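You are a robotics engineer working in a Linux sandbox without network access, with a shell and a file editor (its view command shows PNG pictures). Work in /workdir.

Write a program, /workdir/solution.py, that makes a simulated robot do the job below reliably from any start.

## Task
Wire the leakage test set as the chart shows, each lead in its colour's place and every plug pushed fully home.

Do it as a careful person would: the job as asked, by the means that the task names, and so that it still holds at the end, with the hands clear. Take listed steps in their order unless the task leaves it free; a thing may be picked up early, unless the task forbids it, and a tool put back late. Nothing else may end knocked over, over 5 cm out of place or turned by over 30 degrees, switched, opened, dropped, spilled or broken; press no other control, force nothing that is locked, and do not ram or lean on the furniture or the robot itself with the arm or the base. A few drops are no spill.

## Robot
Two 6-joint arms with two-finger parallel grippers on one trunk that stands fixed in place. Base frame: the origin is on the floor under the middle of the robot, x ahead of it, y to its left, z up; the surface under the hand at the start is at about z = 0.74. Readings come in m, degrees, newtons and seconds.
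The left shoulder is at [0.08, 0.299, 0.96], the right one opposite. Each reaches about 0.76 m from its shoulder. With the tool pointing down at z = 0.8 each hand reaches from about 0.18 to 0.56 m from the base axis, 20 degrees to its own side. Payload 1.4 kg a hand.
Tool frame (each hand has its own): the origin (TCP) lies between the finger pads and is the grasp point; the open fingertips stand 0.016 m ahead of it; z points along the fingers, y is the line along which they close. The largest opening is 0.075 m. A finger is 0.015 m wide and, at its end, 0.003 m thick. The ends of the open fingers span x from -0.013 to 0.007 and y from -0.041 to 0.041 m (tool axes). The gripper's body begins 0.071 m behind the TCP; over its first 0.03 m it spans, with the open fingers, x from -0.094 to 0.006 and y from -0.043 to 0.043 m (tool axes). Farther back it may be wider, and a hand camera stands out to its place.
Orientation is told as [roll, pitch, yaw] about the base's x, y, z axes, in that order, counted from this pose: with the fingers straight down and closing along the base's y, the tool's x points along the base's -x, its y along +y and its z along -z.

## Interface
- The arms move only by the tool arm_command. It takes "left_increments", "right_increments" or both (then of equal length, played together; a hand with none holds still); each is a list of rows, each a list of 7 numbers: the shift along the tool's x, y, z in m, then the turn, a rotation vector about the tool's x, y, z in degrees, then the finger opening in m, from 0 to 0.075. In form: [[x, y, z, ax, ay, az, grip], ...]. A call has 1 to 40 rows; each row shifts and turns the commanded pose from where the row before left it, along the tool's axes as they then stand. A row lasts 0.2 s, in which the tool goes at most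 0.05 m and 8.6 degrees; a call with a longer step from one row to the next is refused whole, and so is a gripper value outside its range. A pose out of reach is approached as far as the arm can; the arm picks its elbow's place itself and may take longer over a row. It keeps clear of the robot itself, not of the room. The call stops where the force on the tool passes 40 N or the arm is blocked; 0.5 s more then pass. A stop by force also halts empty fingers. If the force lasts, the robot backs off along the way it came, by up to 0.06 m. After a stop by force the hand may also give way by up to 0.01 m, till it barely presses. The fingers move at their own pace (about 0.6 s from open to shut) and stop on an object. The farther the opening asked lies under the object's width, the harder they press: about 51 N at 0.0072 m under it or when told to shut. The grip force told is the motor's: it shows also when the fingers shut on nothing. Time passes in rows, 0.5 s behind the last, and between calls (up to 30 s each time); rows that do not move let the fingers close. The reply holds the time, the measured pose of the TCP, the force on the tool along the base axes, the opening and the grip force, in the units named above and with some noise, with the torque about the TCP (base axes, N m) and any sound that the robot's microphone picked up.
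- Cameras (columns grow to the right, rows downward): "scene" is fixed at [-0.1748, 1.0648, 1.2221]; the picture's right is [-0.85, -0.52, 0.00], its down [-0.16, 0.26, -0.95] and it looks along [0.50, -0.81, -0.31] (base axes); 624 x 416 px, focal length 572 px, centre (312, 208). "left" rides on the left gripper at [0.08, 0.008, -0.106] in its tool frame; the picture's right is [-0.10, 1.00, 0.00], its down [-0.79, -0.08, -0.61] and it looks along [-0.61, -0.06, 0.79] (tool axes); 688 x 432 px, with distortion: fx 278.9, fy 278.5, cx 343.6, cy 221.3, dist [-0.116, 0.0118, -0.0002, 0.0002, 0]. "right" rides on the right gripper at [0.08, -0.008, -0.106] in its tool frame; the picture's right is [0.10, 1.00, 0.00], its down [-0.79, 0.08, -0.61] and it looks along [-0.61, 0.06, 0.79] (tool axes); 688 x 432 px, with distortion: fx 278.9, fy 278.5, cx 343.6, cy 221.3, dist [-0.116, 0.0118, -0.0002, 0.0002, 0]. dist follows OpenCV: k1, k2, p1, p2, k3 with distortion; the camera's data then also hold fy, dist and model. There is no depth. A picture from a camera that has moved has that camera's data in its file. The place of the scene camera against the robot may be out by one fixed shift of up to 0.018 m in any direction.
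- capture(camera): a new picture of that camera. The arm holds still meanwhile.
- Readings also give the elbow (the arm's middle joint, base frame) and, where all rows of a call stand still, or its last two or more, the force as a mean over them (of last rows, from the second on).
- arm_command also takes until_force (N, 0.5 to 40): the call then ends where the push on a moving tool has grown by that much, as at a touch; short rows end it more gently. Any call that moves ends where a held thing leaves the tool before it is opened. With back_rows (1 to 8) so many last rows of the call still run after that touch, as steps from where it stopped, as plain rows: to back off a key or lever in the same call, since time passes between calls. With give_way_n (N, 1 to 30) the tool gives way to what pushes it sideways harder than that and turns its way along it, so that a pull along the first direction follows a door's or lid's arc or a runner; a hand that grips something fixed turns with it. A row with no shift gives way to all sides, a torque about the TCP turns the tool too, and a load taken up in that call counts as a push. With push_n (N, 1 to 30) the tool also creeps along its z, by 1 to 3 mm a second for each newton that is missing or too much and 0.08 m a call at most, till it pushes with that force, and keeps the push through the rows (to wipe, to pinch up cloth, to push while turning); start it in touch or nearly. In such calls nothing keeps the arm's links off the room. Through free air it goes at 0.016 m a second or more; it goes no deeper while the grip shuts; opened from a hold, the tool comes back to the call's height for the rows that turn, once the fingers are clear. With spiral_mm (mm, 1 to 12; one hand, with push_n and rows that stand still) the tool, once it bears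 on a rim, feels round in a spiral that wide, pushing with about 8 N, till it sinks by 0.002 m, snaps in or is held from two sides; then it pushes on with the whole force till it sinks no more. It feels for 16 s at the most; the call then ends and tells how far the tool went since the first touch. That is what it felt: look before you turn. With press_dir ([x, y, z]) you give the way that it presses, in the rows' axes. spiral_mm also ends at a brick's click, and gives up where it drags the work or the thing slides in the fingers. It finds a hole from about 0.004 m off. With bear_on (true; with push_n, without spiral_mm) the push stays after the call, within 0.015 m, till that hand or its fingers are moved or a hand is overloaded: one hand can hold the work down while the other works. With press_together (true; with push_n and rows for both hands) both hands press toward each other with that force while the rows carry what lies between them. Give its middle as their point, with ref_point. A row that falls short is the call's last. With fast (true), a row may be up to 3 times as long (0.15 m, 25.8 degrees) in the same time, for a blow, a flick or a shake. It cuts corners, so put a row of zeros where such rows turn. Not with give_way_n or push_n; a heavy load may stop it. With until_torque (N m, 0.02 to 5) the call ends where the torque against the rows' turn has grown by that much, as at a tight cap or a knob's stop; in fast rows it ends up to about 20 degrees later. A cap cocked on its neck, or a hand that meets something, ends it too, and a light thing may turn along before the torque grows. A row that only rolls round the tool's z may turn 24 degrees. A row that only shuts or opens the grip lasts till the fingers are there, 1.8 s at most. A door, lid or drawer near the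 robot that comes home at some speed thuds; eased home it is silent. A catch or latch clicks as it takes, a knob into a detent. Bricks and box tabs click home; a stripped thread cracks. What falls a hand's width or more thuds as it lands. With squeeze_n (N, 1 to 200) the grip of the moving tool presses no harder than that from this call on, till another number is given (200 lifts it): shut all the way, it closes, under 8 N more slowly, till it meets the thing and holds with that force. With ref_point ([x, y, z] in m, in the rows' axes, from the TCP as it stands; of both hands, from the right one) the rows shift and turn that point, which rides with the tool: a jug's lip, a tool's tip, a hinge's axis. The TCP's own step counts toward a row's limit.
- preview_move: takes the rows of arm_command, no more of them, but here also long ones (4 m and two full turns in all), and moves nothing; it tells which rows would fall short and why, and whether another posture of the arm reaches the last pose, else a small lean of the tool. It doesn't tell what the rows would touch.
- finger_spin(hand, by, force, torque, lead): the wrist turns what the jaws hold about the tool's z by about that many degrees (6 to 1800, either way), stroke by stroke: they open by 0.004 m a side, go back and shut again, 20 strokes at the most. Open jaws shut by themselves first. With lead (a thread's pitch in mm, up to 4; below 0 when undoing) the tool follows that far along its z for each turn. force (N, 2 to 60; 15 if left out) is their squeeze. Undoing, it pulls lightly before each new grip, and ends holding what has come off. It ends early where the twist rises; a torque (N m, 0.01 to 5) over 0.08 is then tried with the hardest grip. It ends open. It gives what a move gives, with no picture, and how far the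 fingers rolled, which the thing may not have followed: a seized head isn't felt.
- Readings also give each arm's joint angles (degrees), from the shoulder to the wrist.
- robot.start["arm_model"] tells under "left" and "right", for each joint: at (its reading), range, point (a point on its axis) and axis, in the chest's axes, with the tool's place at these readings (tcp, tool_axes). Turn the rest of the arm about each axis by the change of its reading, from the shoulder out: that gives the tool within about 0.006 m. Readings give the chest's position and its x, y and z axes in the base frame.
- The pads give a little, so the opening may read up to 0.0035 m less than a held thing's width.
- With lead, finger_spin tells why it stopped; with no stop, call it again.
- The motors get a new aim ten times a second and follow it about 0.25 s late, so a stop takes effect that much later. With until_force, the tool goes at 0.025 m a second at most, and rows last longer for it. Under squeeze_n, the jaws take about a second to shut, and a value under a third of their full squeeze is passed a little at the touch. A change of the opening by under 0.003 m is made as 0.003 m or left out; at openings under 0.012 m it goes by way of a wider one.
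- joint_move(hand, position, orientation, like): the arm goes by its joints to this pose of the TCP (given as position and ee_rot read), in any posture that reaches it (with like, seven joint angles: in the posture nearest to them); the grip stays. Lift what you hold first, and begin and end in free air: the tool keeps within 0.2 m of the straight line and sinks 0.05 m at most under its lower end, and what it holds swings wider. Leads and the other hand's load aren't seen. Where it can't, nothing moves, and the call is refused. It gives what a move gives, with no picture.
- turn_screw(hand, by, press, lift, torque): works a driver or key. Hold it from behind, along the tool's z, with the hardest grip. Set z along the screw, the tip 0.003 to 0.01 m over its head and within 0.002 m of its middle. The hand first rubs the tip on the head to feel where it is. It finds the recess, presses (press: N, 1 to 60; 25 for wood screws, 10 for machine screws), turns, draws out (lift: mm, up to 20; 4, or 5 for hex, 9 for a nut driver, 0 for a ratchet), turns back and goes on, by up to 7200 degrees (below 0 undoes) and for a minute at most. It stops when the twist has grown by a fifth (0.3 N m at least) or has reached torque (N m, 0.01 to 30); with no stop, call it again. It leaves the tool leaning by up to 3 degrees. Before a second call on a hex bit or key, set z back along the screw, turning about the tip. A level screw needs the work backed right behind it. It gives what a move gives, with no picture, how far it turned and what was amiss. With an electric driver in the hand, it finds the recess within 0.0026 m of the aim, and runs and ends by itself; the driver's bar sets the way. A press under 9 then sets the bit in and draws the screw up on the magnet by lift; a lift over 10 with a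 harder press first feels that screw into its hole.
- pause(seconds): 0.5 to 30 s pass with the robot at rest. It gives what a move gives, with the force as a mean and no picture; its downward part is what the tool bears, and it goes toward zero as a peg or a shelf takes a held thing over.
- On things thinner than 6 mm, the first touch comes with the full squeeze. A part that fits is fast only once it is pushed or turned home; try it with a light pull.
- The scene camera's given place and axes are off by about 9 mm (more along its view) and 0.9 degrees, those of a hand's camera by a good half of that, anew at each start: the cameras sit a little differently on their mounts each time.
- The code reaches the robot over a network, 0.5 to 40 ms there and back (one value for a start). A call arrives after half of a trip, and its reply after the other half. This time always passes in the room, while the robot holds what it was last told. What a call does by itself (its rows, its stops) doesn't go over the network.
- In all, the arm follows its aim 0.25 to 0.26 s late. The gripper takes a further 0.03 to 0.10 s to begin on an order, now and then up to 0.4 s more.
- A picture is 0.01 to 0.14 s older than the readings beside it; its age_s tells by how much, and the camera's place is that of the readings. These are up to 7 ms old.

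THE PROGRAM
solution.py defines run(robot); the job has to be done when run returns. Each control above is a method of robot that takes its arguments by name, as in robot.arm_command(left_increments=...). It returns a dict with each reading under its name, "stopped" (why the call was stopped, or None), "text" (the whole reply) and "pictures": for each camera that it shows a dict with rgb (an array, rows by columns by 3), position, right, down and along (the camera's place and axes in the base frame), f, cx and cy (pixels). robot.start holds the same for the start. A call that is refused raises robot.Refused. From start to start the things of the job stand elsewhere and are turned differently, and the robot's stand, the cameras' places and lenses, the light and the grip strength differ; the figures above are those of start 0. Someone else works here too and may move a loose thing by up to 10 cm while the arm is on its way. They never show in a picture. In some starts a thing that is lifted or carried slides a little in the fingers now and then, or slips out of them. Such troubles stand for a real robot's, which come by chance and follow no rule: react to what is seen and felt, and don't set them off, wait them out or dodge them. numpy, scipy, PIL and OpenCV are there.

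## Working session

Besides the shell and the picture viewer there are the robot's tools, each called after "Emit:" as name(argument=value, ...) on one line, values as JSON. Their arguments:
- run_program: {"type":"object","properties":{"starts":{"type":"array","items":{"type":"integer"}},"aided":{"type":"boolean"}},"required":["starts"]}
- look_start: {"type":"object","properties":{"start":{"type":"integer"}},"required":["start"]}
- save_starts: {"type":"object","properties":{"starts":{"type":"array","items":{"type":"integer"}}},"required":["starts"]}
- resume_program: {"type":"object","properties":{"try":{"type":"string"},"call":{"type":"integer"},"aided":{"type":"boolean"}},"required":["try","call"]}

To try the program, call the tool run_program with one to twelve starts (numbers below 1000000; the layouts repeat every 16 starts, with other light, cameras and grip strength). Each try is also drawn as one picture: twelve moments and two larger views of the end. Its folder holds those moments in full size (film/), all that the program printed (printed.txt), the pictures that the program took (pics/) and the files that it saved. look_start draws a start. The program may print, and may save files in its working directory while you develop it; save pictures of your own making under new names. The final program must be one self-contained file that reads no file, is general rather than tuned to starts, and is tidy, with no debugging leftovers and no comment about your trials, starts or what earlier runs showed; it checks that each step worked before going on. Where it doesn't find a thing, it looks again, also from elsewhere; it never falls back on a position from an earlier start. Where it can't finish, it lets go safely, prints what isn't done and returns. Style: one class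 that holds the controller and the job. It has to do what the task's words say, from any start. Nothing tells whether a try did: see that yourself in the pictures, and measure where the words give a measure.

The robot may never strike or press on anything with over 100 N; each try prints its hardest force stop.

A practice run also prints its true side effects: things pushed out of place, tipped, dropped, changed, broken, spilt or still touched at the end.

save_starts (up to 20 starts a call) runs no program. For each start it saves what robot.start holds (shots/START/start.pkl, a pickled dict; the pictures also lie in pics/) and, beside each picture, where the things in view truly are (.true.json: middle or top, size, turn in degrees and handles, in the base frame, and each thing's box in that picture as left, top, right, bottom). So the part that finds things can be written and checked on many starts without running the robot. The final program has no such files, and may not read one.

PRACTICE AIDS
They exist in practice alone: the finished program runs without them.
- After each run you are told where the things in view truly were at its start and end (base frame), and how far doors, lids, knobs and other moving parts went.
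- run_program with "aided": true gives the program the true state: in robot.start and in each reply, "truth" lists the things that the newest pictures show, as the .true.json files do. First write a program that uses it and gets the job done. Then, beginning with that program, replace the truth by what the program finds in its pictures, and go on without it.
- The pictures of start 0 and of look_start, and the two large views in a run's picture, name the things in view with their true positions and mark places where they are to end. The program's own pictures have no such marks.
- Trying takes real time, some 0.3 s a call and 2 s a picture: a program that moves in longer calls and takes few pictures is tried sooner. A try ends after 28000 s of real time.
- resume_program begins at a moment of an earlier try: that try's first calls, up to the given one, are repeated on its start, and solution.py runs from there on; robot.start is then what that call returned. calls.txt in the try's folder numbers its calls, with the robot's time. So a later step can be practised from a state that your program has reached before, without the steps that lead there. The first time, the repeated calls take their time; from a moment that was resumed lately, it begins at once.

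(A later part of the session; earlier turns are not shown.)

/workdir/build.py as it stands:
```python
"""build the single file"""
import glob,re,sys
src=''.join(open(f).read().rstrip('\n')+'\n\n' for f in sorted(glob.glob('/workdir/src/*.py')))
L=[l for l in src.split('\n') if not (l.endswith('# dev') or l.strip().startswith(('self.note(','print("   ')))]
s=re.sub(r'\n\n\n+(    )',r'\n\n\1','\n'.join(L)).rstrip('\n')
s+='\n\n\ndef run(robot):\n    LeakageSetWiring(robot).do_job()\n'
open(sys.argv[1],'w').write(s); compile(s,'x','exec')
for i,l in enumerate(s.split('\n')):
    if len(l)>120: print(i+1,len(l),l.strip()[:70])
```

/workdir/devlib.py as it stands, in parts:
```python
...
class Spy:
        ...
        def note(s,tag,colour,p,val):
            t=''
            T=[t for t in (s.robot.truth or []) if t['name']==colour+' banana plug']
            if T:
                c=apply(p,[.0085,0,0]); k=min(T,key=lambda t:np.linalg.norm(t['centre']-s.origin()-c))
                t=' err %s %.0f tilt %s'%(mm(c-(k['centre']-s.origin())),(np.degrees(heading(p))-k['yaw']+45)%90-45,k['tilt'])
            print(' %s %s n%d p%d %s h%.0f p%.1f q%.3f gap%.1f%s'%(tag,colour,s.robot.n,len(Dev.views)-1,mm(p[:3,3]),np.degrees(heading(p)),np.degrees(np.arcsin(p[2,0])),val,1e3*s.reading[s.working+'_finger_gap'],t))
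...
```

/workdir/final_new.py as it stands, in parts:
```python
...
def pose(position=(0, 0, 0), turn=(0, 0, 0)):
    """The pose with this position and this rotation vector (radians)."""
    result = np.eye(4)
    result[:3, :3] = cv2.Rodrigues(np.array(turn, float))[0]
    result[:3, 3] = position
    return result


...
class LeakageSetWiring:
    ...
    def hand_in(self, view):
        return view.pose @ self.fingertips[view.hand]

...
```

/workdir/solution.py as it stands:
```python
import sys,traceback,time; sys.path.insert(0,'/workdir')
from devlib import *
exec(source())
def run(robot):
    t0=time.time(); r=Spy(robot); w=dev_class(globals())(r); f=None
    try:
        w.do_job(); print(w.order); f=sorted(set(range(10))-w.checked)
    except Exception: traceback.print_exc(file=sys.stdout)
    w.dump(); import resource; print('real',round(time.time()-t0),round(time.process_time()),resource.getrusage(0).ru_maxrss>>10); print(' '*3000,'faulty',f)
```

```bash
cd /workdir && sed -n 1230,1600p final_new.py
```

```text
            if stopped:
                most = push - 3
            elif not (pitch or yaw):
                most = min(most, max(push, push + HARDEST_PUSH + felt[0]))
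            depth = depths[force] if force else depth
            snapped = "snap" in str(self.reading.get("heard"))
            entered = entered or force == 12 and (depth > 0.011 or depth - depths[4] > 0.003)
            if force >= 12 and not (entered or snapped):
                break
            if force >= 7:
                aside[1:] += 0.4 * felt[1:]
        if entered or snapped:
            lean(gap + depth, 1.5)
        else:
            lean(gap + depth - 0.002, 0)
        return depth, entered, snapped

    def insert(self, hand, socket, held, anchor):
        """Take the held plug to its socket and push it in; returns whether it was left there."""
        before = pose((-PIN_LENGTH - 0.018, 0, 0)) @ self.seat(socket)
        if not self.carry(hand, held, before, anchor):
            return False
        for offset in np.array(AIMS) / 1000:
            seen, gap = self.line_up(hand, socket, held, offset)
            if seen is None:
                return False
            depth, entered, snapped = self.press(hand, seen, gap)
            if snapped or entered and self.see_held(self.look(hand), seen) is not None:
                return True
            if not entered and abs(depth - 0.0025) > 0.002:
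                held = held @ pose((np.clip(0.0025 - depth, -0.005, 0.005), 0, 0))
            self.shift(hand, (-0.018 - max(0, depth), 0, 0))
            if not self.holds_plug(hand):
                return True
        return False

    def hand_for(self, socket):
        """The hand to work at a socket: the one in use if it reaches well."""
        spare = {hand: self.spare(hand, self.at_socket(socket)) for hand in HANDS}
        return self.working if spare[self.working] > 20 else max(spare, key=spare.get)

    def look_at(self, socket, aside=0.0):
        """A picture of a socket and its neighbours from close above."""
        hand = self.hand_for(socket)
        self.use(hand)
        self.grip[hand] = 0.024
        self.travel(hand, pose((-0.01, aside, 0.06)) @ self.at_socket(socket))
        return self.look(hand)

    def standing_out(self, view, socket):
        """How far the plug in this socket is from home, or None if the picture shows none there."""
        fits = []
        for start in (0, -0.004, -0.008, -0.012):
            guess = pose((start, 0, 0)) @ self.seat(socket)
            plug, share = self.fit_plug([view], self.chart[socket], guess, SEATED, (3, 2, 2), in_hand=True)
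            fits.append((share, self.seat(socket)[0, 3] - plug[0, 3]))
        share, out = max(fits)
        return out if share > 0.47 else None

    def take_seated(self, view, socket, out=0.0):
        """Shut the fingers on the plug in this socket; returns whether they hold it."""
        hand, grasp = view.hand, self.as_seen(view, pose((-out, 0, 0)) @ self.at_socket(socket))
        self.move(hand, pose((0, 0, 0.02)) @ grasp, step=0.01)
        self.settle(hand, pose((0, 0, 0.02)) @ grasp, 0.0015)
        self.move(hand, grasp, step=0.005)
        self.settle(hand, grasp, (0.0015, 0.0007, 0.0015))
        self.set_grip(hand, 0.0)
        return self.holds_plug(hand)

    def secure(self, socket):
        """See that the plug in this socket is fully home, or strike it off the list if it has come out."""
        out, allowed = None, HOME
        for aside in (0.0, 0.025, -0.025, 0.0):
            view = self.look_at(socket, aside)
            out = self.standing_out(view, socket)
            if out is not None:
                if out < allowed:
                    return True
                if self.take_seated(view, socket, out):
                    self.press(view.hand, self.hold_on(lying(0, 0))[1], out - PIN_LENGTH)
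                self.let_go(view.hand)
                allowed = 2 * HOME
        if out is None:
            del self.plugged[socket]
        return False

    def inspect(self, colours):
        """Look at the plugs of these leads once more and note the sockets in which they are fully home."""
        self.checked = set()
        groups = [[socket for socket in panel if self.chart[socket] in colours] for panel in PANEL_SOCKETS]
        for group in filter(None, groups if self.working == "left" else groups[::-1]):
            middle = group[len(group) // 2]
            view = self.look_at(middle, SOCKET_Y[group].mean() - SOCKET_Y[middle])
            for socket in group:
                out = self.standing_out(view, socket)
                if out is not None:
                    self.plugged[socket] = self.chart[socket]
                if socket in self.plugged and (out is not None and out < HOME or self.secure(socket)):
                    self.checked.add(socket)

    # ---------------------------------------------------------------- the job

    def read_chart(self):
        for hand in (self.working, *HANDS):
            self.use(hand)
            readings = []
            for x, y, z, yaw, tilt in CHART_POSES:
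                target = hand_pose((x, y, z), yaw, tilt)
                if self.spare(hand, target) > 5:
                    self.travel(hand, target, step=0.04)
                    readings.append(self.chart_colours(self.snap(hand)))
                    if readings[-1] and readings.count(readings[-1]) == 2:
                        return readings[-1]
        raise self.Stuck("the chart cannot be read")

    def sockets_of(self, colour):
        return [socket for socket in range(10) if self.chart[socket] == colour]

    def open_sockets(self, colour):
        return [socket for socket in self.sockets_of(colour) if socket not in self.plugged]

    def locate(self, colour):
        """Find the loose plugs of a lead, first where they were last seen, then all along the bench.
        Returns them and the pictures that show them."""
        wanted, best, shown = len(self.open_sockets(colour)), [], []
        places = []
        if self.loose[colour]:
            x, y = np.mean([plug.pose[:2, 3] for plug in self.loose[colour]], 0)
            places = [(np.clip(x + 0.12, -0.07, 0.03), y)]
        for x, y in places + [(0, SOCKET_Y[self.sockets_of(colour)].mean()), (0.03, 0.17), (-0.05, 0.09), (0.03, 0),
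                              (-0.05, -0.09), (0.03, -0.17), (-0.06, 0.2), (-0.06, -0.2)]:
            views = self.overview(y, x)
            plugs = self.find_plugs(views, colour)
            for plug in plugs:
                plug.score *= 0.6 ** sum(distance(plug.pose, other.pose) < 0.012 for other in self.mistaken)
                plug.score *= 0.5 if abs(plug.pose[1, 3]) > 0.275 else 1
                plug.score *= apply(plug.pose, [[PIN_TIP, 0, 0], [RELIEF_END, 0, 0]])[:, 0].max() < 0.008
            plugs = self.distinct(plugs)[:wanted]
            if plugs and (not best or plugs[0].score > best[0].score):
                best, shown = plugs, views
            if best and best[0].score > 0.42:
                break
        if not best:
            raise self.Stuck("no loose %s plug is to be seen" % colour)
        self.loose[colour] = [plug for plug in best if plug.score > min(0.42, 0.7 * best[0].score)]
        return self.loose[colour], shown

    def pair_up(self, plugs, sockets):
        """Which plug goes into which socket next: the plug on the sockets' side, and into the farther
        socket unless that drags the other plug along.  After three vain grasps its twin goes first."""
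        side = np.sign(SOCKET_Y[sockets].mean() - np.mean([plug.pose[1, 3] for plug in plugs]))
        plugs = sorted(plugs, key=lambda plug: -side * plug.pose[1, 3])
        sockets = sorted(sockets, key=lambda socket: -side * SOCKET_Y[socket])
        if len(self.ways_tried) > 2:
            return plugs[-1], sockets[-1]
        drags = abs(SOCKET_Y[sockets[0]] - plugs[-1].pose[1, 3]) > 0.34
        return plugs[0], sockets[-1 if drags else 0]

    def choose_grasp(self, plug, socket=None):
        """The hand and the style in which to take a plug, and whether it can go straight to this socket.
        A plug that the fingers cannot get at, or that has given trouble, is taken by its cable."""
        backs = (0.0, 0.02, 0.035, 0.05) if self.setbacks < 2 else (0.02, 0.035, 0.05, 0.0)
        self.setbacks = self.setbacks if self.setbacks < 2 else 0
        spare_there = {hand: 0 if socket is None else self.spare(hand, self.at_socket(socket)) for hand in HANDS}
        for back in backs:
            options = []
            for hand, turn, tilt in itertools.product(HANDS, (0, 15, -15, 30, -30, 180), (TILT, 14, 0)):
                grasp, *tipped = (self.hold_on(plug.pose, turn, tilt + more, back)[0] for more in (0, -6, 10))
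                spare = min(self.spare(hand, grasp), *(self.aim_for(hand, other)[1] for other in tipped))
                if spare > 4 and self.clearance(grasp, 0.026) > 0.001:
                    direct = turn != 180 and tilt == TILT and not back and spare_there[hand] > 8
                    spare = min(spare, spare_there[hand] if direct else 30, 30)
                    worth = 100 * direct - min(abs(turn), 40) + 0.2 * tilt + 0.5 * spare
                    worth += 3 * (hand == self.working) - 30 * self.hands_failed.count(hand) ** 2
                    options.append((worth, hand, dict(turn=turn, tilt=tilt, back=back), direct))
            if options:
                return max(options, key=lambda option: option[0])[1:]
        raise self.Stuck("a %s plug lies out of reach" % plug.colour)

    def advance(self, colour):
        """Take one of a lead's loose plugs into its socket, or at least to a better place."""
        plugs, views = self.locate(colour)
        plug, socket = self.pair_up(plugs, self.open_sockets(colour))
        hand, style, direct = self.choose_grasp(plug, socket)
        self.use(hand)
        if not direct:
            views = views + self.overview(self.middle(), -0.05)
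        held = self.pick(hand, plug, style)
        if held is None:
            return
        if style["back"]:
            self.draw_out(views, hand, held, plug, socket)
        elif self.lift(hand, colour, held):
            self.ways_tried, self.hands_failed, self.setbacks = [], [], 0
            self.deliver(views, hand, held, plug, socket, direct)
        else:
            self.setbacks += 2
            if self.gap(hand) > 0.007:
                self.shift(hand, (0, 0, (plug.pose @ inverse(held) - self.where(hand))[2, 3] + 0.003), until_force=SNAG)
            self.let_go(hand)

    def draw_out(self, views, hand, held, plug, socket):
        """Pull a plug backward into the open by its cable."""
        back = -plug.pose[:2, 0]
        self.shift(hand, (0.02 * min(0, back[0]), 0.02 * back[1], 0.003), until_force=SNAG)
        near = plug.pose[:2, 3] + 0.06 * back
        plug.pose = self.free_spot(views, hand, held, plug, near, self.hand_for(socket), sliding=True)
        self.slide_to(hand, held, plug.pose)

    def deliver(self, views, hand, held, plug, socket, direct):
        """Put the lifted plug into its socket or, failing that, down where it can be taken well."""
        anchor = self.anchor(plug)
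        if direct and self.insert(hand, socket, held, anchor):
            self.plugged[socket] = plug.colour
            self.loose[plug.colour] = [twin for twin in self.loose[plug.colour] if twin is not plug]
            self.let_go(hand)
            self.secure(socket)
        elif self.gap(hand) > 0.007:
            plug.pose = self.free_spot(views, hand, held, plug, (-0.12, SOCKET_Y[socket]), self.hand_for(socket))
            if not direct:
                self.carry(hand, held, pose((0, 0, 0.03)) @ plug.pose, anchor)
            self.lay_down(hand, held, plug.pose)
        else:
            self.let_go(hand)

    def clear_away(self, colour, order):
        """Slide this lead's plugs out of the space over which the leads before it in this order will hang."""
        for _ in range(3):
            plugs, views = self.locate(colour)
            slides = []
            for plug in self.covered(plugs, order):
                hand, style, _ = self.choose_grasp(plug)
                held = self.hold_on(plug.pose, **style)[1]
                spot = self.free_spot(views, hand, held, plug, plug.pose[:2, 3], hand, sliding=True)
                before, after = self.overhang(order[:order.index(colour)], [plug.pose[:, 3], spot[:, 3]])
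                if after < before - 0.01:
                    slides.append((plug, spot, hand, style))
            if not slides:
                return
            plug, spot, hand, style = min(slides, key=lambda slide: distance(slide[0].pose, slide[1]))
            held = self.pick(hand, plug, style)
            if held is not None:
                self.ways_tried, self.hands_failed, self.setbacks = [], [], 0
                plug.pose = spot
                self.slide_to(hand, held, spot)
            if not self.covered(plugs, order):
                return

    def make_room(self, colour):
        """Clear the plugs of later leads out of the space over which this lead will hang."""
        order = self.order[self.order.index(colour):]
        views = self.overview(SOCKET_Y[self.sockets_of(colour)].mean())
        for other in order[:0:-1]:
            plugs = self.distinct(self.find_plugs(views, other), 0.42)[:2]
            if self.covered(plugs, [colour, other]):
                self.loose[other] = plugs
                self.clear_away(other, order)

    def plug_in(self, colour):
        """Plug in what is loose of this lead, unless its plugs turn out not to be where they seemed to be."""
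        mistakes = len(self.mistaken)
        for _ in range(7):
            if self.open_sockets(colour) and len(self.mistaken) < mistakes + 2:
                self.advance(colour)

    def raised(self, hand, place):
        """The hand's pose at a place over the bench: the higher, the more it points away from its shoulder."""
        away = np.degrees(np.arctan2(place[1] - self.middle() - 0.3 * SIDE[hand], 0.35))
        share = (place[2] - 0.1) / LEAD_LENGTH
        return hand_pose(place, share * away, TILT + share * 55)

    def pull_free(self, colour):
        """Free a plug that cannot be got at: unplug its twin, raise the lead until it hangs clear,
        lower it onto an open place and plug the twin in again."""
        socket, other = sorted(self.sockets_of(colour), key=lambda socket: socket not in self.plugged)
        views = self.overview(SOCKET_Y[[socket, other]].mean())
        view = self.look_at(socket)
        hand, held = view.hand, self.hold_on(lying(0, 0))[1]
        twin = SimpleNamespace(colour=colour, pose=self.seat(socket))
        self.loose[colour] = []
        spot = self.free_spot(views, hand, held, twin, (-0.1, SOCKET_Y[other]), self.hand_for(other))
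        if not self.take_seated(view, socket):
            self.let_go(hand)
            return
        self.shift(hand, (-0.05, 0, 0))
        del self.plugged[socket]
        x, y = spot[0, 3], np.clip(spot[1, 3], -0.18, 0.21)
        self.loose[colour] = [twin, SimpleNamespace(colour=colour, pose=lying(x, y))]
        rise = np.linspace((-0.09, SOCKET_Y[socket], 0.1), (x + 0.07, y, LEAD_LENGTH + 0.05), 4)
        fall = np.linspace((x + 0.07, y, LEAD_LENGTH - 0.04), (max(x - 0.07, -0.22), y, 0.15), 4)
        if not self.move(hand, *[self.raised(hand, place) for place in rise], step=0.02, until_force=SNAG):
            self.move(hand, *[self.raised(hand, place) for place in fall], step=0.012)
        self.deliver(views, hand, held, twin, socket, self.holds_plug(hand))

    def attempt(self, step, *arguments):
        """Run one step of the job; if it gets stuck, tell why and put down what the hand holds."""
        try:
            return step(*arguments)
        except (self.Stuck, self.robot.Refused, np.linalg.LinAlgError) as reason:
            print("A step did not work:", reason)
        hand = self.working
        if self.grip[hand] == 0 and self.holds_plug(hand):
            here = self.where(hand)
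            self.lay_down(hand, self.hold_on(lying(0, 0))[1], lying(min(here[0, 3], -0.09), here[1, 3], facing(here)))
        return None

    def prepare(self):
        """Calibrate both hands, read the chart, find the leads and choose their order."""
        self.errors, self.sightings = self.expected_errors()[0], []
        for hand in ("right", "left"):
            self.use(hand)
            self.survey(hand)
        self.chart = self.read_chart()
        found = {colour: [] for colour in HUES}
        for y in (0.13, -0.13):
            views = self.overview(y)
            for colour in HUES:
                found[colour] += self.find_plugs(views, colour)
        for colour in HUES:
            self.loose[colour] = self.distinct(found[colour], 0.42)[:2]
        plugs = sum(self.loose.values(), [])
        self.order = list(min(itertools.permutations(HUES),
                              key=lambda order: len(self.covered(plugs, order)) + 1.5 * (order != tuple(HUES))))

    def wire(self):
        """Work on the first lead that is not yet home, then check all; one that keeps failing has to wait."""
        tries = dict.fromkeys(self.order, 0)
        while True:
            waiting = [colour for colour in self.order
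                       if tries[colour] < 5 and not self.checked.issuperset(self.sockets_of(colour))]
            if not waiting:
                return
            colour = min(waiting, key=lambda colour: tries[colour] // 3)
            if not tries[colour] and colour != self.order[-1]:
                self.attempt(self.make_room, colour)
            tries[colour] += 1
            self.attempt(self.plug_in, colour)
            if len(self.open_sockets(colour)) == 1:
                self.attempt(self.inspect, [colour])
            if len(self.open_sockets(colour)) == 1:
                self.attempt(self.pull_free, colour)
                self.attempt(self.plug_in, colour)
            self.attempt(self.inspect, [colour for colour in self.order if tries[colour]])

    def do_job(self):
        """Do the whole job, take the hands clear and tell what is not done."""
        for _ in range(2):
            if self.chart is None:
                self.attempt(self.prepare)
        if self.chart:
            self.wire()
        self.attempt(self.park, self.working)
        if self.chart is None:
            print("Not done: no lead is plugged in, as the test set or its chart could not be made out.")
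            return
        for socket, colour in enumerate(self.chart):
            if socket not in self.checked:
                print("Not done: no %s plug was seen fully home in socket %d from the left." % (colour, socket + 1))


def run(robot):
    LeakageSetWiring(robot).do_job()
```

```bash
cd /workdir && grep -n -A3 "off\[3:\] \* \[0, 1, 0\]" src/*.py; cp final.py final_023.py; python3 build.py final.py; python3 chk.py final.py; cp final.py solution.py
```

```text
src/5_job.py:209:        held = held @ pose(np.clip(off[:3], -0.004, 0.004) * [1, 0, 1], off[3:] * [0, 1, 0])
src/5_job.py-210-        self.note("shut", plug.colour, self.hand_in(view) @ held, self.hand_in(view)[2, 3])
src/5_job.py-211-        return held
src/5_job.py-212-
missing attrs [] unused methods ['do_job']
unused globals ['run']
long lines 0 total 1591
```

```bash
cd /workdir && python3 - <<'E'
p='src/5_job.py'
s=open(p).read()
old='''        held = held @ pose(np.clip(off[:3], -0.004, 0.004) * [1, 0, 1], off[3:] * [0, 1, 0])
        self.note("shut", plug.colour, self.hand_in(view) @ held, self.hand_in(view)[2, 3])
        return held
'''
new='''        self.note("shut", plug.colour, self.hand_in(view) @ held, self.hand_in(view)[2, 3])
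        return held @ pose(np.clip(off[:3], -0.004, 0.004) * [1, 0, 1], off[3:] * [0, 1, 0])
'''
assert old in s
open(p,'w').write(s.replace(old,new))
E
python3 build.py final.py; python3 chk.py final.py; cp final.py solution.py; diff final.py final_new.py; grep -n "truth\|open(\|note(" solution.py
```

```text
missing attrs [] unused methods ['do_job']
unused globals ['run']
long lines 0 total 1590
1071c1071,1072
<         return held @ pose(np.clip(off[:3], -0.004, 0.004) * [1, 0, 1], off[3:] * [0, 1, 0])
---
>         held = held @ pose(np.clip(off[:3], -0.004, 0.004) * [1, 0, 1], off[3:] * [0, 1, 0])
>         return held
```

Emit:
run_program(starts=[200,201,202,203,204,205,206,207,208,209,210,211])

```text
start 200: the program ran to its end; ended at 1064 s after 662 calls; force stops 0; side effects: none; picture: runs/029_start200/film.png
truly, at the start (base frame, m): blue test lead middle [0.313, 0.184, 0.743]; blue banana plug middle [0.406, 0.26, 0.747], turned -61.0 degrees; blue banana plug middle [0.427, 0.219, 0.747], turned -61.0 degrees; black test lead middle [0.287, 0.108, 0.744]; black banana plug middle [0.395, 0.155, 0.747], turned -79.0 degrees; black banana plug middle [0.409, 0.109, 0.747], turned -80.0 degrees; green test lead middle [0.379, 0.052, 0.743]; green banana plug middle [0.496, 0.081, 0.747], turned -87.0 degrees; green banana plug middle [0.498, 0.035, 0.747], turned -87.0 degrees; red test lead middle [0.362, -0.078, 0.743]; red banana plug middle [0.469, -0.023, 0.747], turned -74.0 degrees; red banana plug middle [0.482, -0.068, 0.747], turned -74.0 degrees; yellow test lead middle [0.376, -0.171, 0.743]; yellow banana plug middle [0.482, -0.116, 0.747], turned -74.0 degrees; yellow banana plug middle [0.495, -0.16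, 0.747], turned -74.0 degrees; green pointer knob middle [0.36, -0.26, 0.749], turned -75.0 degrees
truly, at the end (base frame, m): blue test lead middle [0.442, -0.091, 0.768]; blue banana plug middle [0.533, -0.178, 0.78], turned -90.0 degrees; blue banana plug middle [0.532, -0.002, 0.78], turned -90.0 degrees; black test lead middle [0.424, 0.136, 0.758]; black banana plug middle [0.532, 0.233, 0.78], turned -90.0 degrees; black banana plug middle [0.532, 0.038, 0.78], turned -90.0 degrees; green test lead middle [0.424, -0.063, 0.755]; green banana plug middle [0.532, -0.042, 0.78], turned 101.0 degrees; green banana plug middle [0.532, -0.098, 0.78], turned -90.0 degrees; red test lead middle [0.416, 0.165, 0.76]; red banana plug middle [0.532, 0.193, 0.78], turned -90.0 degrees; red banana plug middle [0.532, 0.133, 0.78], turned -90.0 degrees; yellow test lead middle [0.43, -0.02, 0.761]; yellow banana plug middle [0.532, 0.093, 0.78], turned -90.0 degrees; yellow banana plug middle [0.532, -0.138, 0.78], turned -90.0 degrees; dial panel middle [0.38, -0.488, 0.768], turned -90.0 degrees

start 201: the program ran to its end; ended at 913 s after 569 calls; force stops 0; side effects: none; picture: runs/029_start201/film.png
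truly, at the start (base frame, m): blue test lead middle [0.373, 0.259, 0.743]; blue banana plug middle [0.493, 0.275, 0.747], turned -93.0 degrees; blue banana plug middle [0.49, 0.229, 0.747], turned -93.0 degrees; black test lead middle [0.292, 0.173, 0.743]; black banana plug middle [0.411, 0.155, 0.747], turned -110.0 degrees; black banana plug middle [0.396, 0.112, 0.747], turned -110.0 degrees; green test lead middle [0.358, -0.032, 0.743]; green banana plug middle [0.456, 0.038, 0.747], turned -66.0 degrees; green banana plug middle [0.475, -0.005, 0.747], turned -69.0 degrees; red test lead middle [0.367, -0.086, 0.745]; red banana plug middle [0.483, -0.061, 0.747], turned -87.0 degrees; red banana plug middle [0.485, -0.106, 0.747], turned -88.0 degrees; yellow test lead middle [0.307, -0.181, 0.743]; yellow banana plug middle [0.425, -0.158, 0.747], turned -90.0 degrees; yellow banana plug middle [0.424, -0.204, 0.747], turned -90.0 degrees; green pointer knob middle [0.36, -0.26, 0.749], turned -75.0 degrees
truly, at the end (base frame, m): blue test lead middle [0.442, -0.089, 0.77]; blue banana plug middle [0.532, -0.178, 0.78], turned -90.0 degrees; blue banana plug middle [0.532, -0.002, 0.78], turned -90.0 degrees; black test lead middle [0.425, 0.135, 0.756]; black banana plug middle [0.532, 0.233, 0.78], turned -90.0 degrees; black banana plug middle [0.532, 0.038, 0.78], turned -90.0 degrees; green test lead middle [0.417, -0.075, 0.757]; green banana plug middle [0.532, -0.042, 0.78], turned -90.0 degrees; green banana plug middle [0.532, -0.098, 0.78], turned -90.0 degrees; red test lead middle [0.417, 0.163, 0.759]; red banana plug middle [0.532, 0.193, 0.78], turned -90.0 degrees; red banana plug middle [0.532, 0.133, 0.78], turned -90.0 degrees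; yellow test lead middle [0.429, -0.021, 0.763]; yellow banana plug middle [0.532, 0.093, 0.78], turned -90.0 degrees; yellow banana plug middle [0.533, -0.138, 0.78], turned -90.0 degrees; dial panel middle [0.38, -0.488, 0.768], turned -90.0 degrees

start 202: the program ran to its end; ended at 929 s after 597 calls; force stops 0; side effects: none; picture: runs/029_start202/film.png
truly, at the start (base frame, m): blue test lead middle [0.315, 0.192, 0.743]; blue banana plug middle [0.435, 0.195, 0.747], turned -100.0 degrees; blue banana plug middle [0.428, 0.149, 0.747], turned -100.0 degrees; black test lead middle [0.315, 0.089, 0.743]; black banana plug middle [0.433, 0.114, 0.747], turned -89.0 degrees; black banana plug middle [0.433, 0.068, 0.747], turned -89.0 degrees; green test lead middle [0.287, -0.025, 0.743]; green banana plug middle [0.407, -0.016, 0.747], turned -97.0 degrees; green banana plug middle [0.401, -0.062, 0.747], turned -97.0 degrees; red test lead middle [0.315, -0.15, 0.743]; red banana plug middle [0.425, -0.103, 0.747], turned -78.0 degrees; red banana plug middle [0.435, -0.148, 0.747], turned -78.0 degrees; yellow test lead middle [0.259, -0.186, 0.744]; yellow banana plug middle [0.379, -0.19, 0.747], turned -103.0 degrees; yellow banana plug middle [0.368, -0.235, 0.747], turned -104.0 degrees; green pointer knob middle [0.31, -0.31, 0.749], turned -75.0 degrees
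truly, at the end (base frame, m): blue test lead middle [0.393, -0.139, 0.77]; blue banana plug middle [0.482, -0.228, 0.78], turned -90.0 degrees; blue banana plug middle [0.482, -0.052, 0.78], turned -90.0 degrees; black test lead middle [0.374, 0.084, 0.758]; black banana plug middle [0.482, 0.183, 0.78], turned -90.0 degrees; black banana plug middle [0.482, -0.012, 0.78], turned -90.0 degrees; green test lead middle [0.367, -0.124, 0.757]; green banana plug middle [0.482, -0.092, 0.78], turned -90.0 degrees; green banana plug middle [0.482, -0.148, 0.78], turned -90.0 degrees; red test lead middle [0.367, 0.113, 0.759]; red banana plug middle [0.482, 0.143, 0.78], turned -90.0 degrees; red banana plug middle [0.482, 0.083, 0.78], turned -90.0 degrees; yellow test lead middle [0.379, -0.071, 0.763]; yellow banana plug middle [0.482, 0.043, 0.78], turned -90.0 degrees; yellow banana plug middle [0.482, -0.188, 0.78], turned -90.0 degrees; yellow switch deck middle [0.307, -0.369, 0.767], turned -110.0 degrees

start 203: the program ran to its end; ended at 928 s after 568 calls; force stops 0; side effects: none; picture: runs/029_start203/film.png
truly, at the start (base frame, m): blue test lead middle [0.318, 0.224, 0.743]; blue banana plug middle [0.437, 0.21, 0.747], turned -108.0 degrees; blue banana plug middle [0.423, 0.166, 0.747], turned -108.0 degrees; black test lead middle [0.299, 0.048, 0.743]; black banana plug middle [0.408, 0.099, 0.747], turned -76.0 degrees; black banana plug middle [0.419, 0.054, 0.747], turned -76.0 degrees; green test lead middle [0.312, -0.053, 0.743]; green banana plug middle [0.418, 0.005, 0.747], turned -72.0 degrees; green banana plug middle [0.432, -0.039, 0.747], turned -72.0 degrees; red test lead middle [0.314, -0.163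, 0.743]; red banana plug middle [0.427, -0.114, 0.747], turned -78.0 degrees; red banana plug middle [0.429, -0.161, 0.747], turned -74.0 degrees; yellow test lead middle [0.28, -0.237, 0.744]; yellow banana plug middle [0.398, -0.222, 0.747], turned -90.0 degrees; yellow banana plug middle [0.398, -0.266, 0.747], turned -95.0 degrees; green pointer knob middle [0.31, -0.31, 0.749], turned -75.0 degrees
truly, at the end (base frame, m): blue test lead middle [0.395, -0.147, 0.77]; blue banana plug middle [0.482, -0.228, 0.78], turned -90.0 degrees; blue banana plug middle [0.482, -0.052, 0.78], turned -90.0 degrees; black test lead middle [0.375, 0.082, 0.756]; black banana plug middle [0.482, 0.183, 0.78], turned -89.0 degrees; black banana plug middle [0.482, -0.012, 0.78], turned -90.0 degrees; green test lead middle [0.369, -0.133, 0.757]; green banana plug middle [0.482, -0.092, 0.78], turned -90.0 degrees; green banana plug middle [0.482, -0.148, 0.78], turned -90.0 degrees; red test lead middle [0.367, 0.112, 0.759]; red banana plug middle [0.482, 0.143, 0.78], turned -90.0 degrees; red banana plug middle [0.482, 0.083, 0.78], turned -90.0 degrees; yellow test lead middle [0.379, -0.072, 0.762]; yellow banana plug middle [0.482, 0.043, 0.78], turned -90.0 degrees; yellow banana plug middle [0.482, -0.188, 0.78], turned -90.0 degrees; yellow switch deck middle [0.307, -0.369, 0.767], turned -110.0 degrees

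start 204: the program ran to its end; ended at 880 s after 540 calls; force stops 0; side effects: none; picture: runs/029_start204/film.png
truly, at the start (base frame, m): blue test lead middle [0.258, 0.302, 0.743]; blue banana plug middle [0.376, 0.328, 0.747], turned -89.0 degrees; blue banana plug middle [0.377, 0.282, 0.747], turned -89.0 degrees; black test lead middle [0.302, 0.186, 0.743]; black banana plug middle [0.422, 0.193, 0.747], turned -98.0 degrees; black banana plug middle [0.415, 0.147, 0.747], turned -98.0 degrees; green test lead middle [0.32, 0.026, 0.743]; green banana plug middle [0.414, 0.1, 0.747], turned -63.0 degrees; green banana plug middle [0.435, 0.059, 0.747], turned -63.0 degrees; red test lead middle [0.265, -0.03, 0.744]; red banana plug middle [0.382, -0.003, 0.747], turned -88.0 degrees; red banana plug middle [0.383, -0.049, 0.747], turned -89.0 degrees; yellow test lead middle [0.29, -0.121, 0.743]; yellow banana plug middle [0.409, -0.111, 0.747], turned -96.0 degrees; yellow banana plug middle [0.404, -0.157, 0.747], turned -96.0 degrees; dial panel middle [0.33, -0.438, 0.768], turned -90.0 degrees
truly, at the end (base frame, m): blue test lead middle [0.392, -0.042, 0.77]; blue banana plug middle [0.482, -0.128, 0.78], turned -90.0 degrees; blue banana plug middle [0.482, 0.048, 0.78], turned -90.0 degrees; black test lead middle [0.375, 0.185, 0.758]; black banana plug middle [0.482, 0.283, 0.78], turned -90.0 degrees; black banana plug middle [0.482, 0.088, 0.78], turned -90.0 degrees; green test lead middle [0.367, -0.025, 0.758]; green banana plug middle [0.482, 0.008, 0.78], turned -90.0 degrees; green banana plug middle [0.482, -0.048, 0.78], turned -90.0 degrees; red test lead middle [0.367, 0.217, 0.76]; red banana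 plug middle [0.482, 0.243, 0.78], turned -90.0 degrees; red banana plug middle [0.482, 0.183, 0.78], turned -90.0 degrees; yellow test lead middle [0.379, 0.029, 0.764]; yellow banana plug middle [0.482, 0.143, 0.78], turned -90.0 degrees; yellow banana plug middle [0.483, -0.088, 0.78], turned -90.0 degrees; dial panel middle [0.33, -0.438, 0.768], turned -90.0 degrees

start 205: the program ran to its end; ended at 889 s after 547 calls; force stops 0; side effects: none; picture: runs/029_start205/film.png
truly, at the start (base frame, m): blue test lead middle [0.241, 0.244, 0.743]; blue banana plug middle [0.36, 0.263, 0.747], turned -92.0 degrees; blue banana plug middle [0.358, 0.217, 0.747], turned -92.0 degrees; black test lead middle [0.289, 0.085, 0.743]; black banana plug middle [0.382, 0.16, 0.747], turned -63.0 degrees; black banana plug middle [0.404, 0.12, 0.747], turned -62.0 degrees; green test lead middle [0.245, 0.053, 0.744]; green banana plug middle [0.365, 0.061, 0.747], turned -90.0 degrees; green banana plug middle [0.36, 0.016, 0.747], turned -99.0 degrees; red test lead middle [0.299, -0.13, 0.748]; red banana plug middle [0.394, -0.055, 0.747], turned -62.0 degrees; red banana plug middle [0.415, -0.096, 0.747], turned -62.0 degrees; yellow test lead middle [0.239, -0.139, 0.743]; yellow banana plug middle [0.359, -0.144, 0.747], turned -104.0 degrees; yellow banana plug middle [0.348, -0.189, 0.747], turned -104.0 degrees; green pointer knob middle [0.31, -0.26, 0.749], turned -75.0 degrees
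truly, at the end (base frame, m): blue test lead middle [0.392, -0.093, 0.769]; blue banana plug middle [0.482, -0.178, 0.78], turned -91.0 degrees; blue banana plug middle [0.482, -0.002, 0.78], turned -90.0 degrees; black test lead middle [0.374, 0.135, 0.759]; black banana plug middle [0.482, 0.233, 0.78], turned -90.0 degrees; black banana plug middle [0.482, 0.038, 0.78], turned -90.0 degrees; green test lead middle [0.368, -0.075, 0.757]; green banana plug middle [0.482, -0.042, 0.78], turned -90.0 degrees; green banana plug middle [0.482, -0.098, 0.78], turned -90.0 degrees; red test lead middle [0.366, 0.164, 0.763]; red banana plug middle [0.482, 0.193, 0.78], turned -90.0 degrees; red banana plug middle [0.482, 0.133, 0.78], turned -90.0 degrees; yellow test lead middle [0.379, -0.021, 0.763]; yellow banana plug middle [0.482, 0.093, 0.78], turned -90.0 degrees; yellow banana plug middle [0.482, -0.138, 0.78], turned -90.0 degrees; dial panel middle [0.33, -0.488, 0.768], turned -90.0 degrees

start 206: the program ran to its end; ended at 1063 s after 639 calls; force stops 0; side effects: none; picture: runs/029_start206/film.png
truly, at the start (base frame, m): blue test lead middle [0.367, 0.197, 0.743]; blue banana plug middle [0.484, 0.222, 0.747], turned -89.0 degrees; blue banana plug middle [0.485, 0.176, 0.747], turned -89.0 degrees; black test lead middle [0.281, 0.073, 0.743]; black banana plug middle [0.399, 0.095, 0.747], turned -91.0 degrees; black banana plug middle [0.398, 0.049, 0.747], turned -91.0 degrees; green test lead middle [0.357, -0.044, 0.743]; green banana plug middle [0.47, -0.004, 0.747], turned -82.0 degrees; green banana plug middle [0.477, -0.049, 0.747], turned -82.0 degrees; red test lead middle [0.286, -0.131, 0.743];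 red banana plug middle [0.397, -0.081, 0.747], turned -76.0 degrees; red banana plug middle [0.403, -0.126, 0.747], turned -78.0 degrees; yellow test lead middle [0.319, -0.2, 0.744]; yellow banana plug middle [0.439, -0.2, 0.747], turned -101.0 degrees; yellow banana plug middle [0.43, -0.245, 0.747], turned -102.0 degrees; green pointer knob middle [0.36, -0.31, 0.749], turned -75.0 degrees
truly, at the end (base frame, m): blue test lead middle [0.442, -0.139, 0.767]; blue banana plug middle [0.532, -0.228, 0.78], turned -90.0 degrees; blue banana plug middle [0.532, -0.052, 0.78], turned -90.0 degrees; black test lead middle [0.427, 0.084, 0.753]; black banana plug middle [0.532, 0.183, 0.78], turned -90.0 degrees; black banana plug middle [0.532, -0.012, 0.78], turned -90.0 degrees; green test lead middle [0.44, -0.086, 0.757]; green banana plug middle [0.532, -0.092, 0.78], turned -116.0 degrees; green banana plug middle [0.532, -0.148, 0.78], turned -90.0 degrees; red test lead middle [0.453, 0.054, 0.765]; red banana plug middle [0.532, 0.143, 0.78], turned -89.0 degrees; red banana plug middle [0.532, 0.083, 0.78], turned -88.0 degrees; yellow test lead middle [0.463, -0.055, 0.768]; yellow banana plug middle [0.532, 0.043, 0.78], turned -90.0 degrees; yellow banana plug middle [0.532, -0.188, 0.78], turned -100.0 degrees; yellow switch deck middle [0.357, -0.369, 0.767], turned -110.0 degrees

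start 207: the program ran to its end; ended at 1392 s after 943 calls; force stops 0; side effects: none; picture: runs/029_start207/film.png
truly, at the start (base frame, m): blue test lead middle [0.287, 0.076, 0.743]; blue banana plug middle [0.391, 0.136, 0.747], turned -71.0 degrees; blue banana plug middle [0.406, 0.092, 0.747], turned -71.0 degrees; black test lead middle [0.376, 0.112, 0.744]; black banana plug middle [0.496, 0.129, 0.747], turned -96.0 degrees; black banana plug middle [0.491, 0.083, 0.747], turned -96.0 degrees; green test lead middle [0.354, 0.003, 0.743]; green banana plug middle [0.471, 0.032, 0.747], turned -87.0 degrees; green banana plug middle [0.473, -0.014, 0.747], turned -87.0 degrees; red test lead middle [0.357, -0.092, 0.743]; red banana plug middle [0.475, -0.114, 0.747], turned -112.0 degrees; red banana plug middle [0.458, -0.156, 0.747], turned -112.0 degrees; yellow test lead middle [0.338, -0.267, 0.743]; yellow banana plug middle [0.458, -0.264, 0.747], turned -100.0 degrees; yellow banana plug middle [0.451, -0.31, 0.747], turned -100.0 degrees; green pointer knob middle [0.36, -0.36, 0.749], turned -75.0 degrees
truly, at the end (base frame, m): blue test lead middle [0.439, -0.185, 0.776]; blue banana plug middle [0.532, -0.278, 0.78], turned -90.0 degrees; blue banana plug middle [0.532, -0.102, 0.78], turned -90.0 degrees; black test lead middle [0.424, 0.036, 0.758]; black banana plug middle [0.532, 0.133, 0.78], turned -90.0 degrees; black banana plug middle [0.532, -0.062, 0.78], turned -90.0 degrees; green test lead middle [0.419, -0.187, 0.758]; green banana plug middle [0.532, -0.142, 0.78], turned -90.0 degrees; green banana plug middle [0.532, -0.198, 0.78], turned -90.0 degrees; red test lead middle [0.418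, 0.062, 0.759]; red banana plug middle [0.532, 0.093, 0.78], turned -90.0 degrees; red banana plug middle [0.532, 0.033, 0.78], turned -90.0 degrees; yellow test lead middle [0.429, -0.121, 0.762]; yellow banana plug middle [0.532, -0.007, 0.78], turned -90.0 degrees; yellow banana plug middle [0.532, -0.238, 0.78], turned -90.0 degrees; yellow switch deck middle [0.357, -0.419, 0.767], turned -110.0 degrees

start 208: the program ran to its end; ended at 1342 s after 876 calls; force stops 0; side effects: none; picture: runs/029_start208/film.png
truly, at the start (base frame, m): blue test lead middle [0.37, 0.304, 0.743]; blue banana plug middle [0.475, 0.361, 0.747], turned -72.0 degrees; blue banana plug middle [0.49, 0.317, 0.747], turned -72.0 degrees; black test lead middle [0.282, 0.244, 0.743]; black banana plug middle [0.404, 0.253, 0.747], turned -97.0 degrees; black banana plug middle [0.395, 0.205, 0.747], turned -97.0 degrees; green test lead middle [0.303, 0.134, 0.744]; green banana plug middle [0.42, 0.159, 0.747], turned -87.0 degrees; green banana plug middle [0.421, 0.113, 0.747], turned -94.0 degrees; red test lead middle [0.346, 0.092, 0.743]; red banana plug middle [0.456, 0.043, 0.747], turned -125.0 degrees; red banana plug middle [0.429, 0.006, 0.747], turned -123.0 degrees; yellow test lead middle [0.286, -0.046, 0.743]; yellow banana plug middle [0.406, -0.042, 0.747], turned -99.0 degrees; yellow banana plug middle [0.398, -0.088, 0.747], turned -99.0 degrees; dial panel middle [0.38, -0.388, 0.768], turned -90.0 degrees
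truly, at the end (base frame, m): blue test lead middle [0.442, 0.014, 0.77]; blue banana plug middle [0.532, -0.078, 0.78], turned 56.0 degrees; blue banana plug middle [0.532, 0.098, 0.78], turned -90.0 degrees; black test lead middle [0.43, 0.256, 0.762]; black banana plug middle [0.532, 0.333, 0.78], turned -114.0 degrees; black banana plug middle [0.532, 0.138, 0.78], turned -90.0 degrees; green test lead middle [0.418, 0.025, 0.756]; green banana plug middle [0.532, 0.058, 0.78], turned -90.0 degrees; green banana plug middle [0.532, 0.002, 0.78], turned -90.0 degrees; red test lead middle [0.417, 0.264, 0.759]; red banana plug middle [0.532, 0.293, 0.78], turned -90.0 degrees; red banana plug middle [0.532, 0.233, 0.78], turned -90.0 degrees; yellow test lead middle [0.429, 0.079, 0.763]; yellow banana plug middle [0.532, 0.193, 0.78], turned -90.0 degrees; yellow banana plug middle [0.532, -0.038, 0.78], turned -90.0 degrees; dial panel middle [0.38, -0.388, 0.768], turned -90.0 degrees

start 209: the program ran to its end; ended at 940 s after 618 calls; force stops 0; side effects: none; picture: runs/029_start209/film.png
truly, at the start (base frame, m): blue test lead middle [0.349, 0.356, 0.743]; blue banana plug middle [0.469, 0.356, 0.747], turned -102.0 degrees; blue banana plug middle [0.46, 0.311, 0.747], turned -102.0 degrees; black test lead middle [0.353, 0.21, 0.743]; black banana plug middle [0.466, 0.249, 0.747], turned -82.0 degrees; black banana plug middle [0.473, 0.204, 0.747], turned -82.0 degrees; green test lead middle [0.375, 0.12, 0.743]; green banana plug middle [0.491, 0.15, 0.747], turned -86.0 degrees; green banana plug middle [0.494, 0.104, 0.747], turned -86.0 degrees; red test lead middle [0.297, 0.001, 0.745]; red banana plug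 middle [0.398, 0.066, 0.747], turned -66.0 degrees; red banana plug middle [0.416, 0.022, 0.747], turned -72.0 degrees; yellow test lead middle [0.332, 0.001, 0.743]; yellow banana plug middle [0.444, -0.042, 0.747], turned -122.0 degrees; yellow banana plug middle [0.42, -0.081, 0.747], turned -121.0 degrees; dial panel middle [0.38, -0.388, 0.768], turned -90.0 degrees
truly, at the end (base frame, m): blue test lead middle [0.442, 0.008, 0.77]; blue banana plug middle [0.532, -0.078, 0.78], turned -90.0 degrees; blue banana plug middle [0.532, 0.098, 0.78], turned -90.0 degrees; black test lead middle [0.425, 0.234, 0.759]; black banana plug middle [0.532, 0.333, 0.78], turned -90.0 degrees; black banana plug middle [0.532, 0.138, 0.78], turned -90.0 degrees; green test lead middle [0.417, 0.034, 0.758]; green banana plug middle [0.532, 0.058, 0.78], turned -90.0 degrees; green banana plug middle [0.532, 0.002, 0.78], turned -90.0 degrees; red test lead middle [0.417, 0.265, 0.759]; red banana plug middle [0.532, 0.293, 0.78], turned -90.0 degrees; red banana plug middle [0.532, 0.233, 0.78], turned -90.0 degrees; yellow test lead middle [0.429, 0.08, 0.764]; yellow banana plug middle [0.532, 0.193, 0.78], turned -90.0 degrees; yellow banana plug middle [0.532, -0.038, 0.78], turned -90.0 degrees; dial panel middle [0.38, -0.388, 0.768], turned -90.0 degrees

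start 210: the program ran to its end; ended at 1079 s after 730 calls; force stops 0; side effects: none; picture: runs/029_start210/film.png
truly, at the start (base frame, m): blue test lead middle [0.301, 0.216, 0.744]; blue banana plug middle [0.392, 0.296, 0.747], turned -58.0 degrees; blue banana plug middle [0.415, 0.256, 0.747], turned -58.0 degrees; black test lead middle [0.325, 0.231, 0.743]; black banana plug middle [0.439, 0.194, 0.747], turned -119.0 degrees; black banana plug middle [0.417, 0.153, 0.747], turned -120.0 degrees; green test lead middle [0.295, 0.106, 0.743]; green banana plug middle [0.415, 0.095, 0.747], turned -107.0 degrees; green banana plug middle [0.402, 0.051, 0.747], turned -107.0 degrees; red test lead middle [0.298, -0.024, 0.743]; red banana plug middle [0.417, -0.009, 0.747], turned -94.0 degrees; red banana plug middle [0.414, -0.055, 0.747], turned -94.0 degrees; yellow test lead middle [0.29, -0.142, 0.743]; yellow banana plug middle [0.395, -0.097, 0.747], turned -68.0 degrees; yellow banana plug middle [0.412, -0.14, 0.747], turned -68.0 degrees; dial panel middle [0.33, -0.438, 0.768], turned -90.0 degrees
truly, at the end (base frame, m): blue test lead middle [0.396, -0.007, 0.777]; blue banana plug middle [0.482, 0.048, 0.78], turned -90.0 degrees; blue banana plug middle [0.482, -0.128, 0.78], turned 89.0 degrees; black test lead middle [0.395, 0.145, 0.776]; black banana plug middle [0.482, 0.283, 0.78], turned -89.0 degrees; black banana plug middle [0.482, 0.088, 0.78], turned -90.0 degrees; green test lead middle [0.367, -0.025, 0.759]; green banana plug middle [0.482, 0.008, 0.78], turned -90.0 degrees; green banana plug middle [0.482, -0.048, 0.78], turned -90.0 degrees; red test lead middle [0.366, 0.212, 0.759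]; red banana plug middle [0.482, 0.243, 0.78], turned -90.0 degrees; red banana plug middle [0.482, 0.183, 0.78], turned -90.0 degrees; yellow test lead middle [0.383, 0.015, 0.768]; yellow banana plug middle [0.482, 0.143, 0.78], turned -90.0 degrees; yellow banana plug middle [0.482, -0.088, 0.78], turned -90.0 degrees; dial panel middle [0.33, -0.438, 0.768], turned -90.0 degrees

start 211: the program ran to its end; ended at 1026 s after 667 calls; force stops 0; side effects: none; picture: runs/029_start211/film.png
truly, at the start (base frame, m): blue test lead middle [0.308, 0.147, 0.743]; blue banana plug middle [0.421, 0.189, 0.747], turned -81.0 degrees; blue banana plug middle [0.427, 0.144, 0.747], turned -83.0 degrees; black test lead middle [0.304, 0.079, 0.744]; black banana plug middle [0.422, 0.1, 0.747], turned -89.0 degrees; black banana plug middle [0.422, 0.053, 0.747], turned -95.0 degrees; green test lead middle [0.362, -0.049, 0.743]; green banana plug middle [0.472, 0.0, 0.747], turned -77.0 degrees; green banana plug middle [0.482, -0.045, 0.747], turned -77.0 degrees; red test lead middle [0.325, -0.145, 0.743]; red banana plug middle [0.432, -0.09, 0.747], turned -74.0 degrees; red banana plug middle [0.444, -0.134, 0.747], turned -74.0 degrees; yellow test lead middle [0.319, -0.206, 0.744]; yellow banana plug middle [0.44, -0.211, 0.747], turned -102.0 degrees; yellow banana plug middle [0.427, -0.256, 0.747], turned -103.0 degrees; green pointer knob middle [0.36, -0.31, 0.749], turned -75.0 degrees
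truly, at the end (base frame, m): blue test lead middle [0.437, -0.155, 0.789]; blue banana plug middle [0.532, -0.228, 0.78], turned -123.0 degrees; blue banana plug middle [0.532, -0.052, 0.78], turned -90.0 degrees; black test lead middle [0.424, 0.087, 0.759]; black banana plug middle [0.532, 0.183, 0.78], turned -89.0 degrees; black banana plug middle [0.532, -0.012, 0.78], turned -91.0 degrees; green test lead middle [0.417, -0.126, 0.759]; green banana plug middle [0.532, -0.092, 0.78], turned -90.0 degrees; green banana plug middle [0.532, -0.148, 0.78], turned -90.0 degrees; red test lead middle [0.416, 0.116, 0.76]; red banana plug middle [0.532, 0.143, 0.78], turned -90.0 degrees; red banana plug middle [0.532, 0.083, 0.78], turned -90.0 degrees; yellow test lead middle [0.429, -0.071, 0.764]; yellow banana plug middle [0.532, 0.043, 0.78], turned -90.0 degrees; yellow banana plug middle [0.532, -0.188, 0.78], turned -90.0 degrees; yellow switch deck middle [0.357, -0.369, 0.767], turned -110.0 degrees
```

```bash
cd /workdir; for d in runs/029_*; do echo "$d: $(cat $d/printed.txt | head -5)"; done; ls runs/029_start206 runs/029_start206/film
```

```text
runs/029_start200: 
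runs/029_start201: 
runs/029_start202: 
runs/029_start203: 
runs/029_start204: 
runs/029_start205: 
runs/029_start206: 
runs/029_start207: 
runs/029_start208: 
runs/029_start209: 
runs/029_start210: 
runs/029_start211: 
runs/029_start206:
calls.txt
film
film.png
pics
printed.txt
solution.py

runs/029_start206/film:
00_0s.png
01_38s.png
02_89s.png
03_128s.png
04_183s.png
05_259s.png
06_329s.png
07_458s.png
08_632s.png
09_782s.png
10_931s.png
11_1063s.png
```

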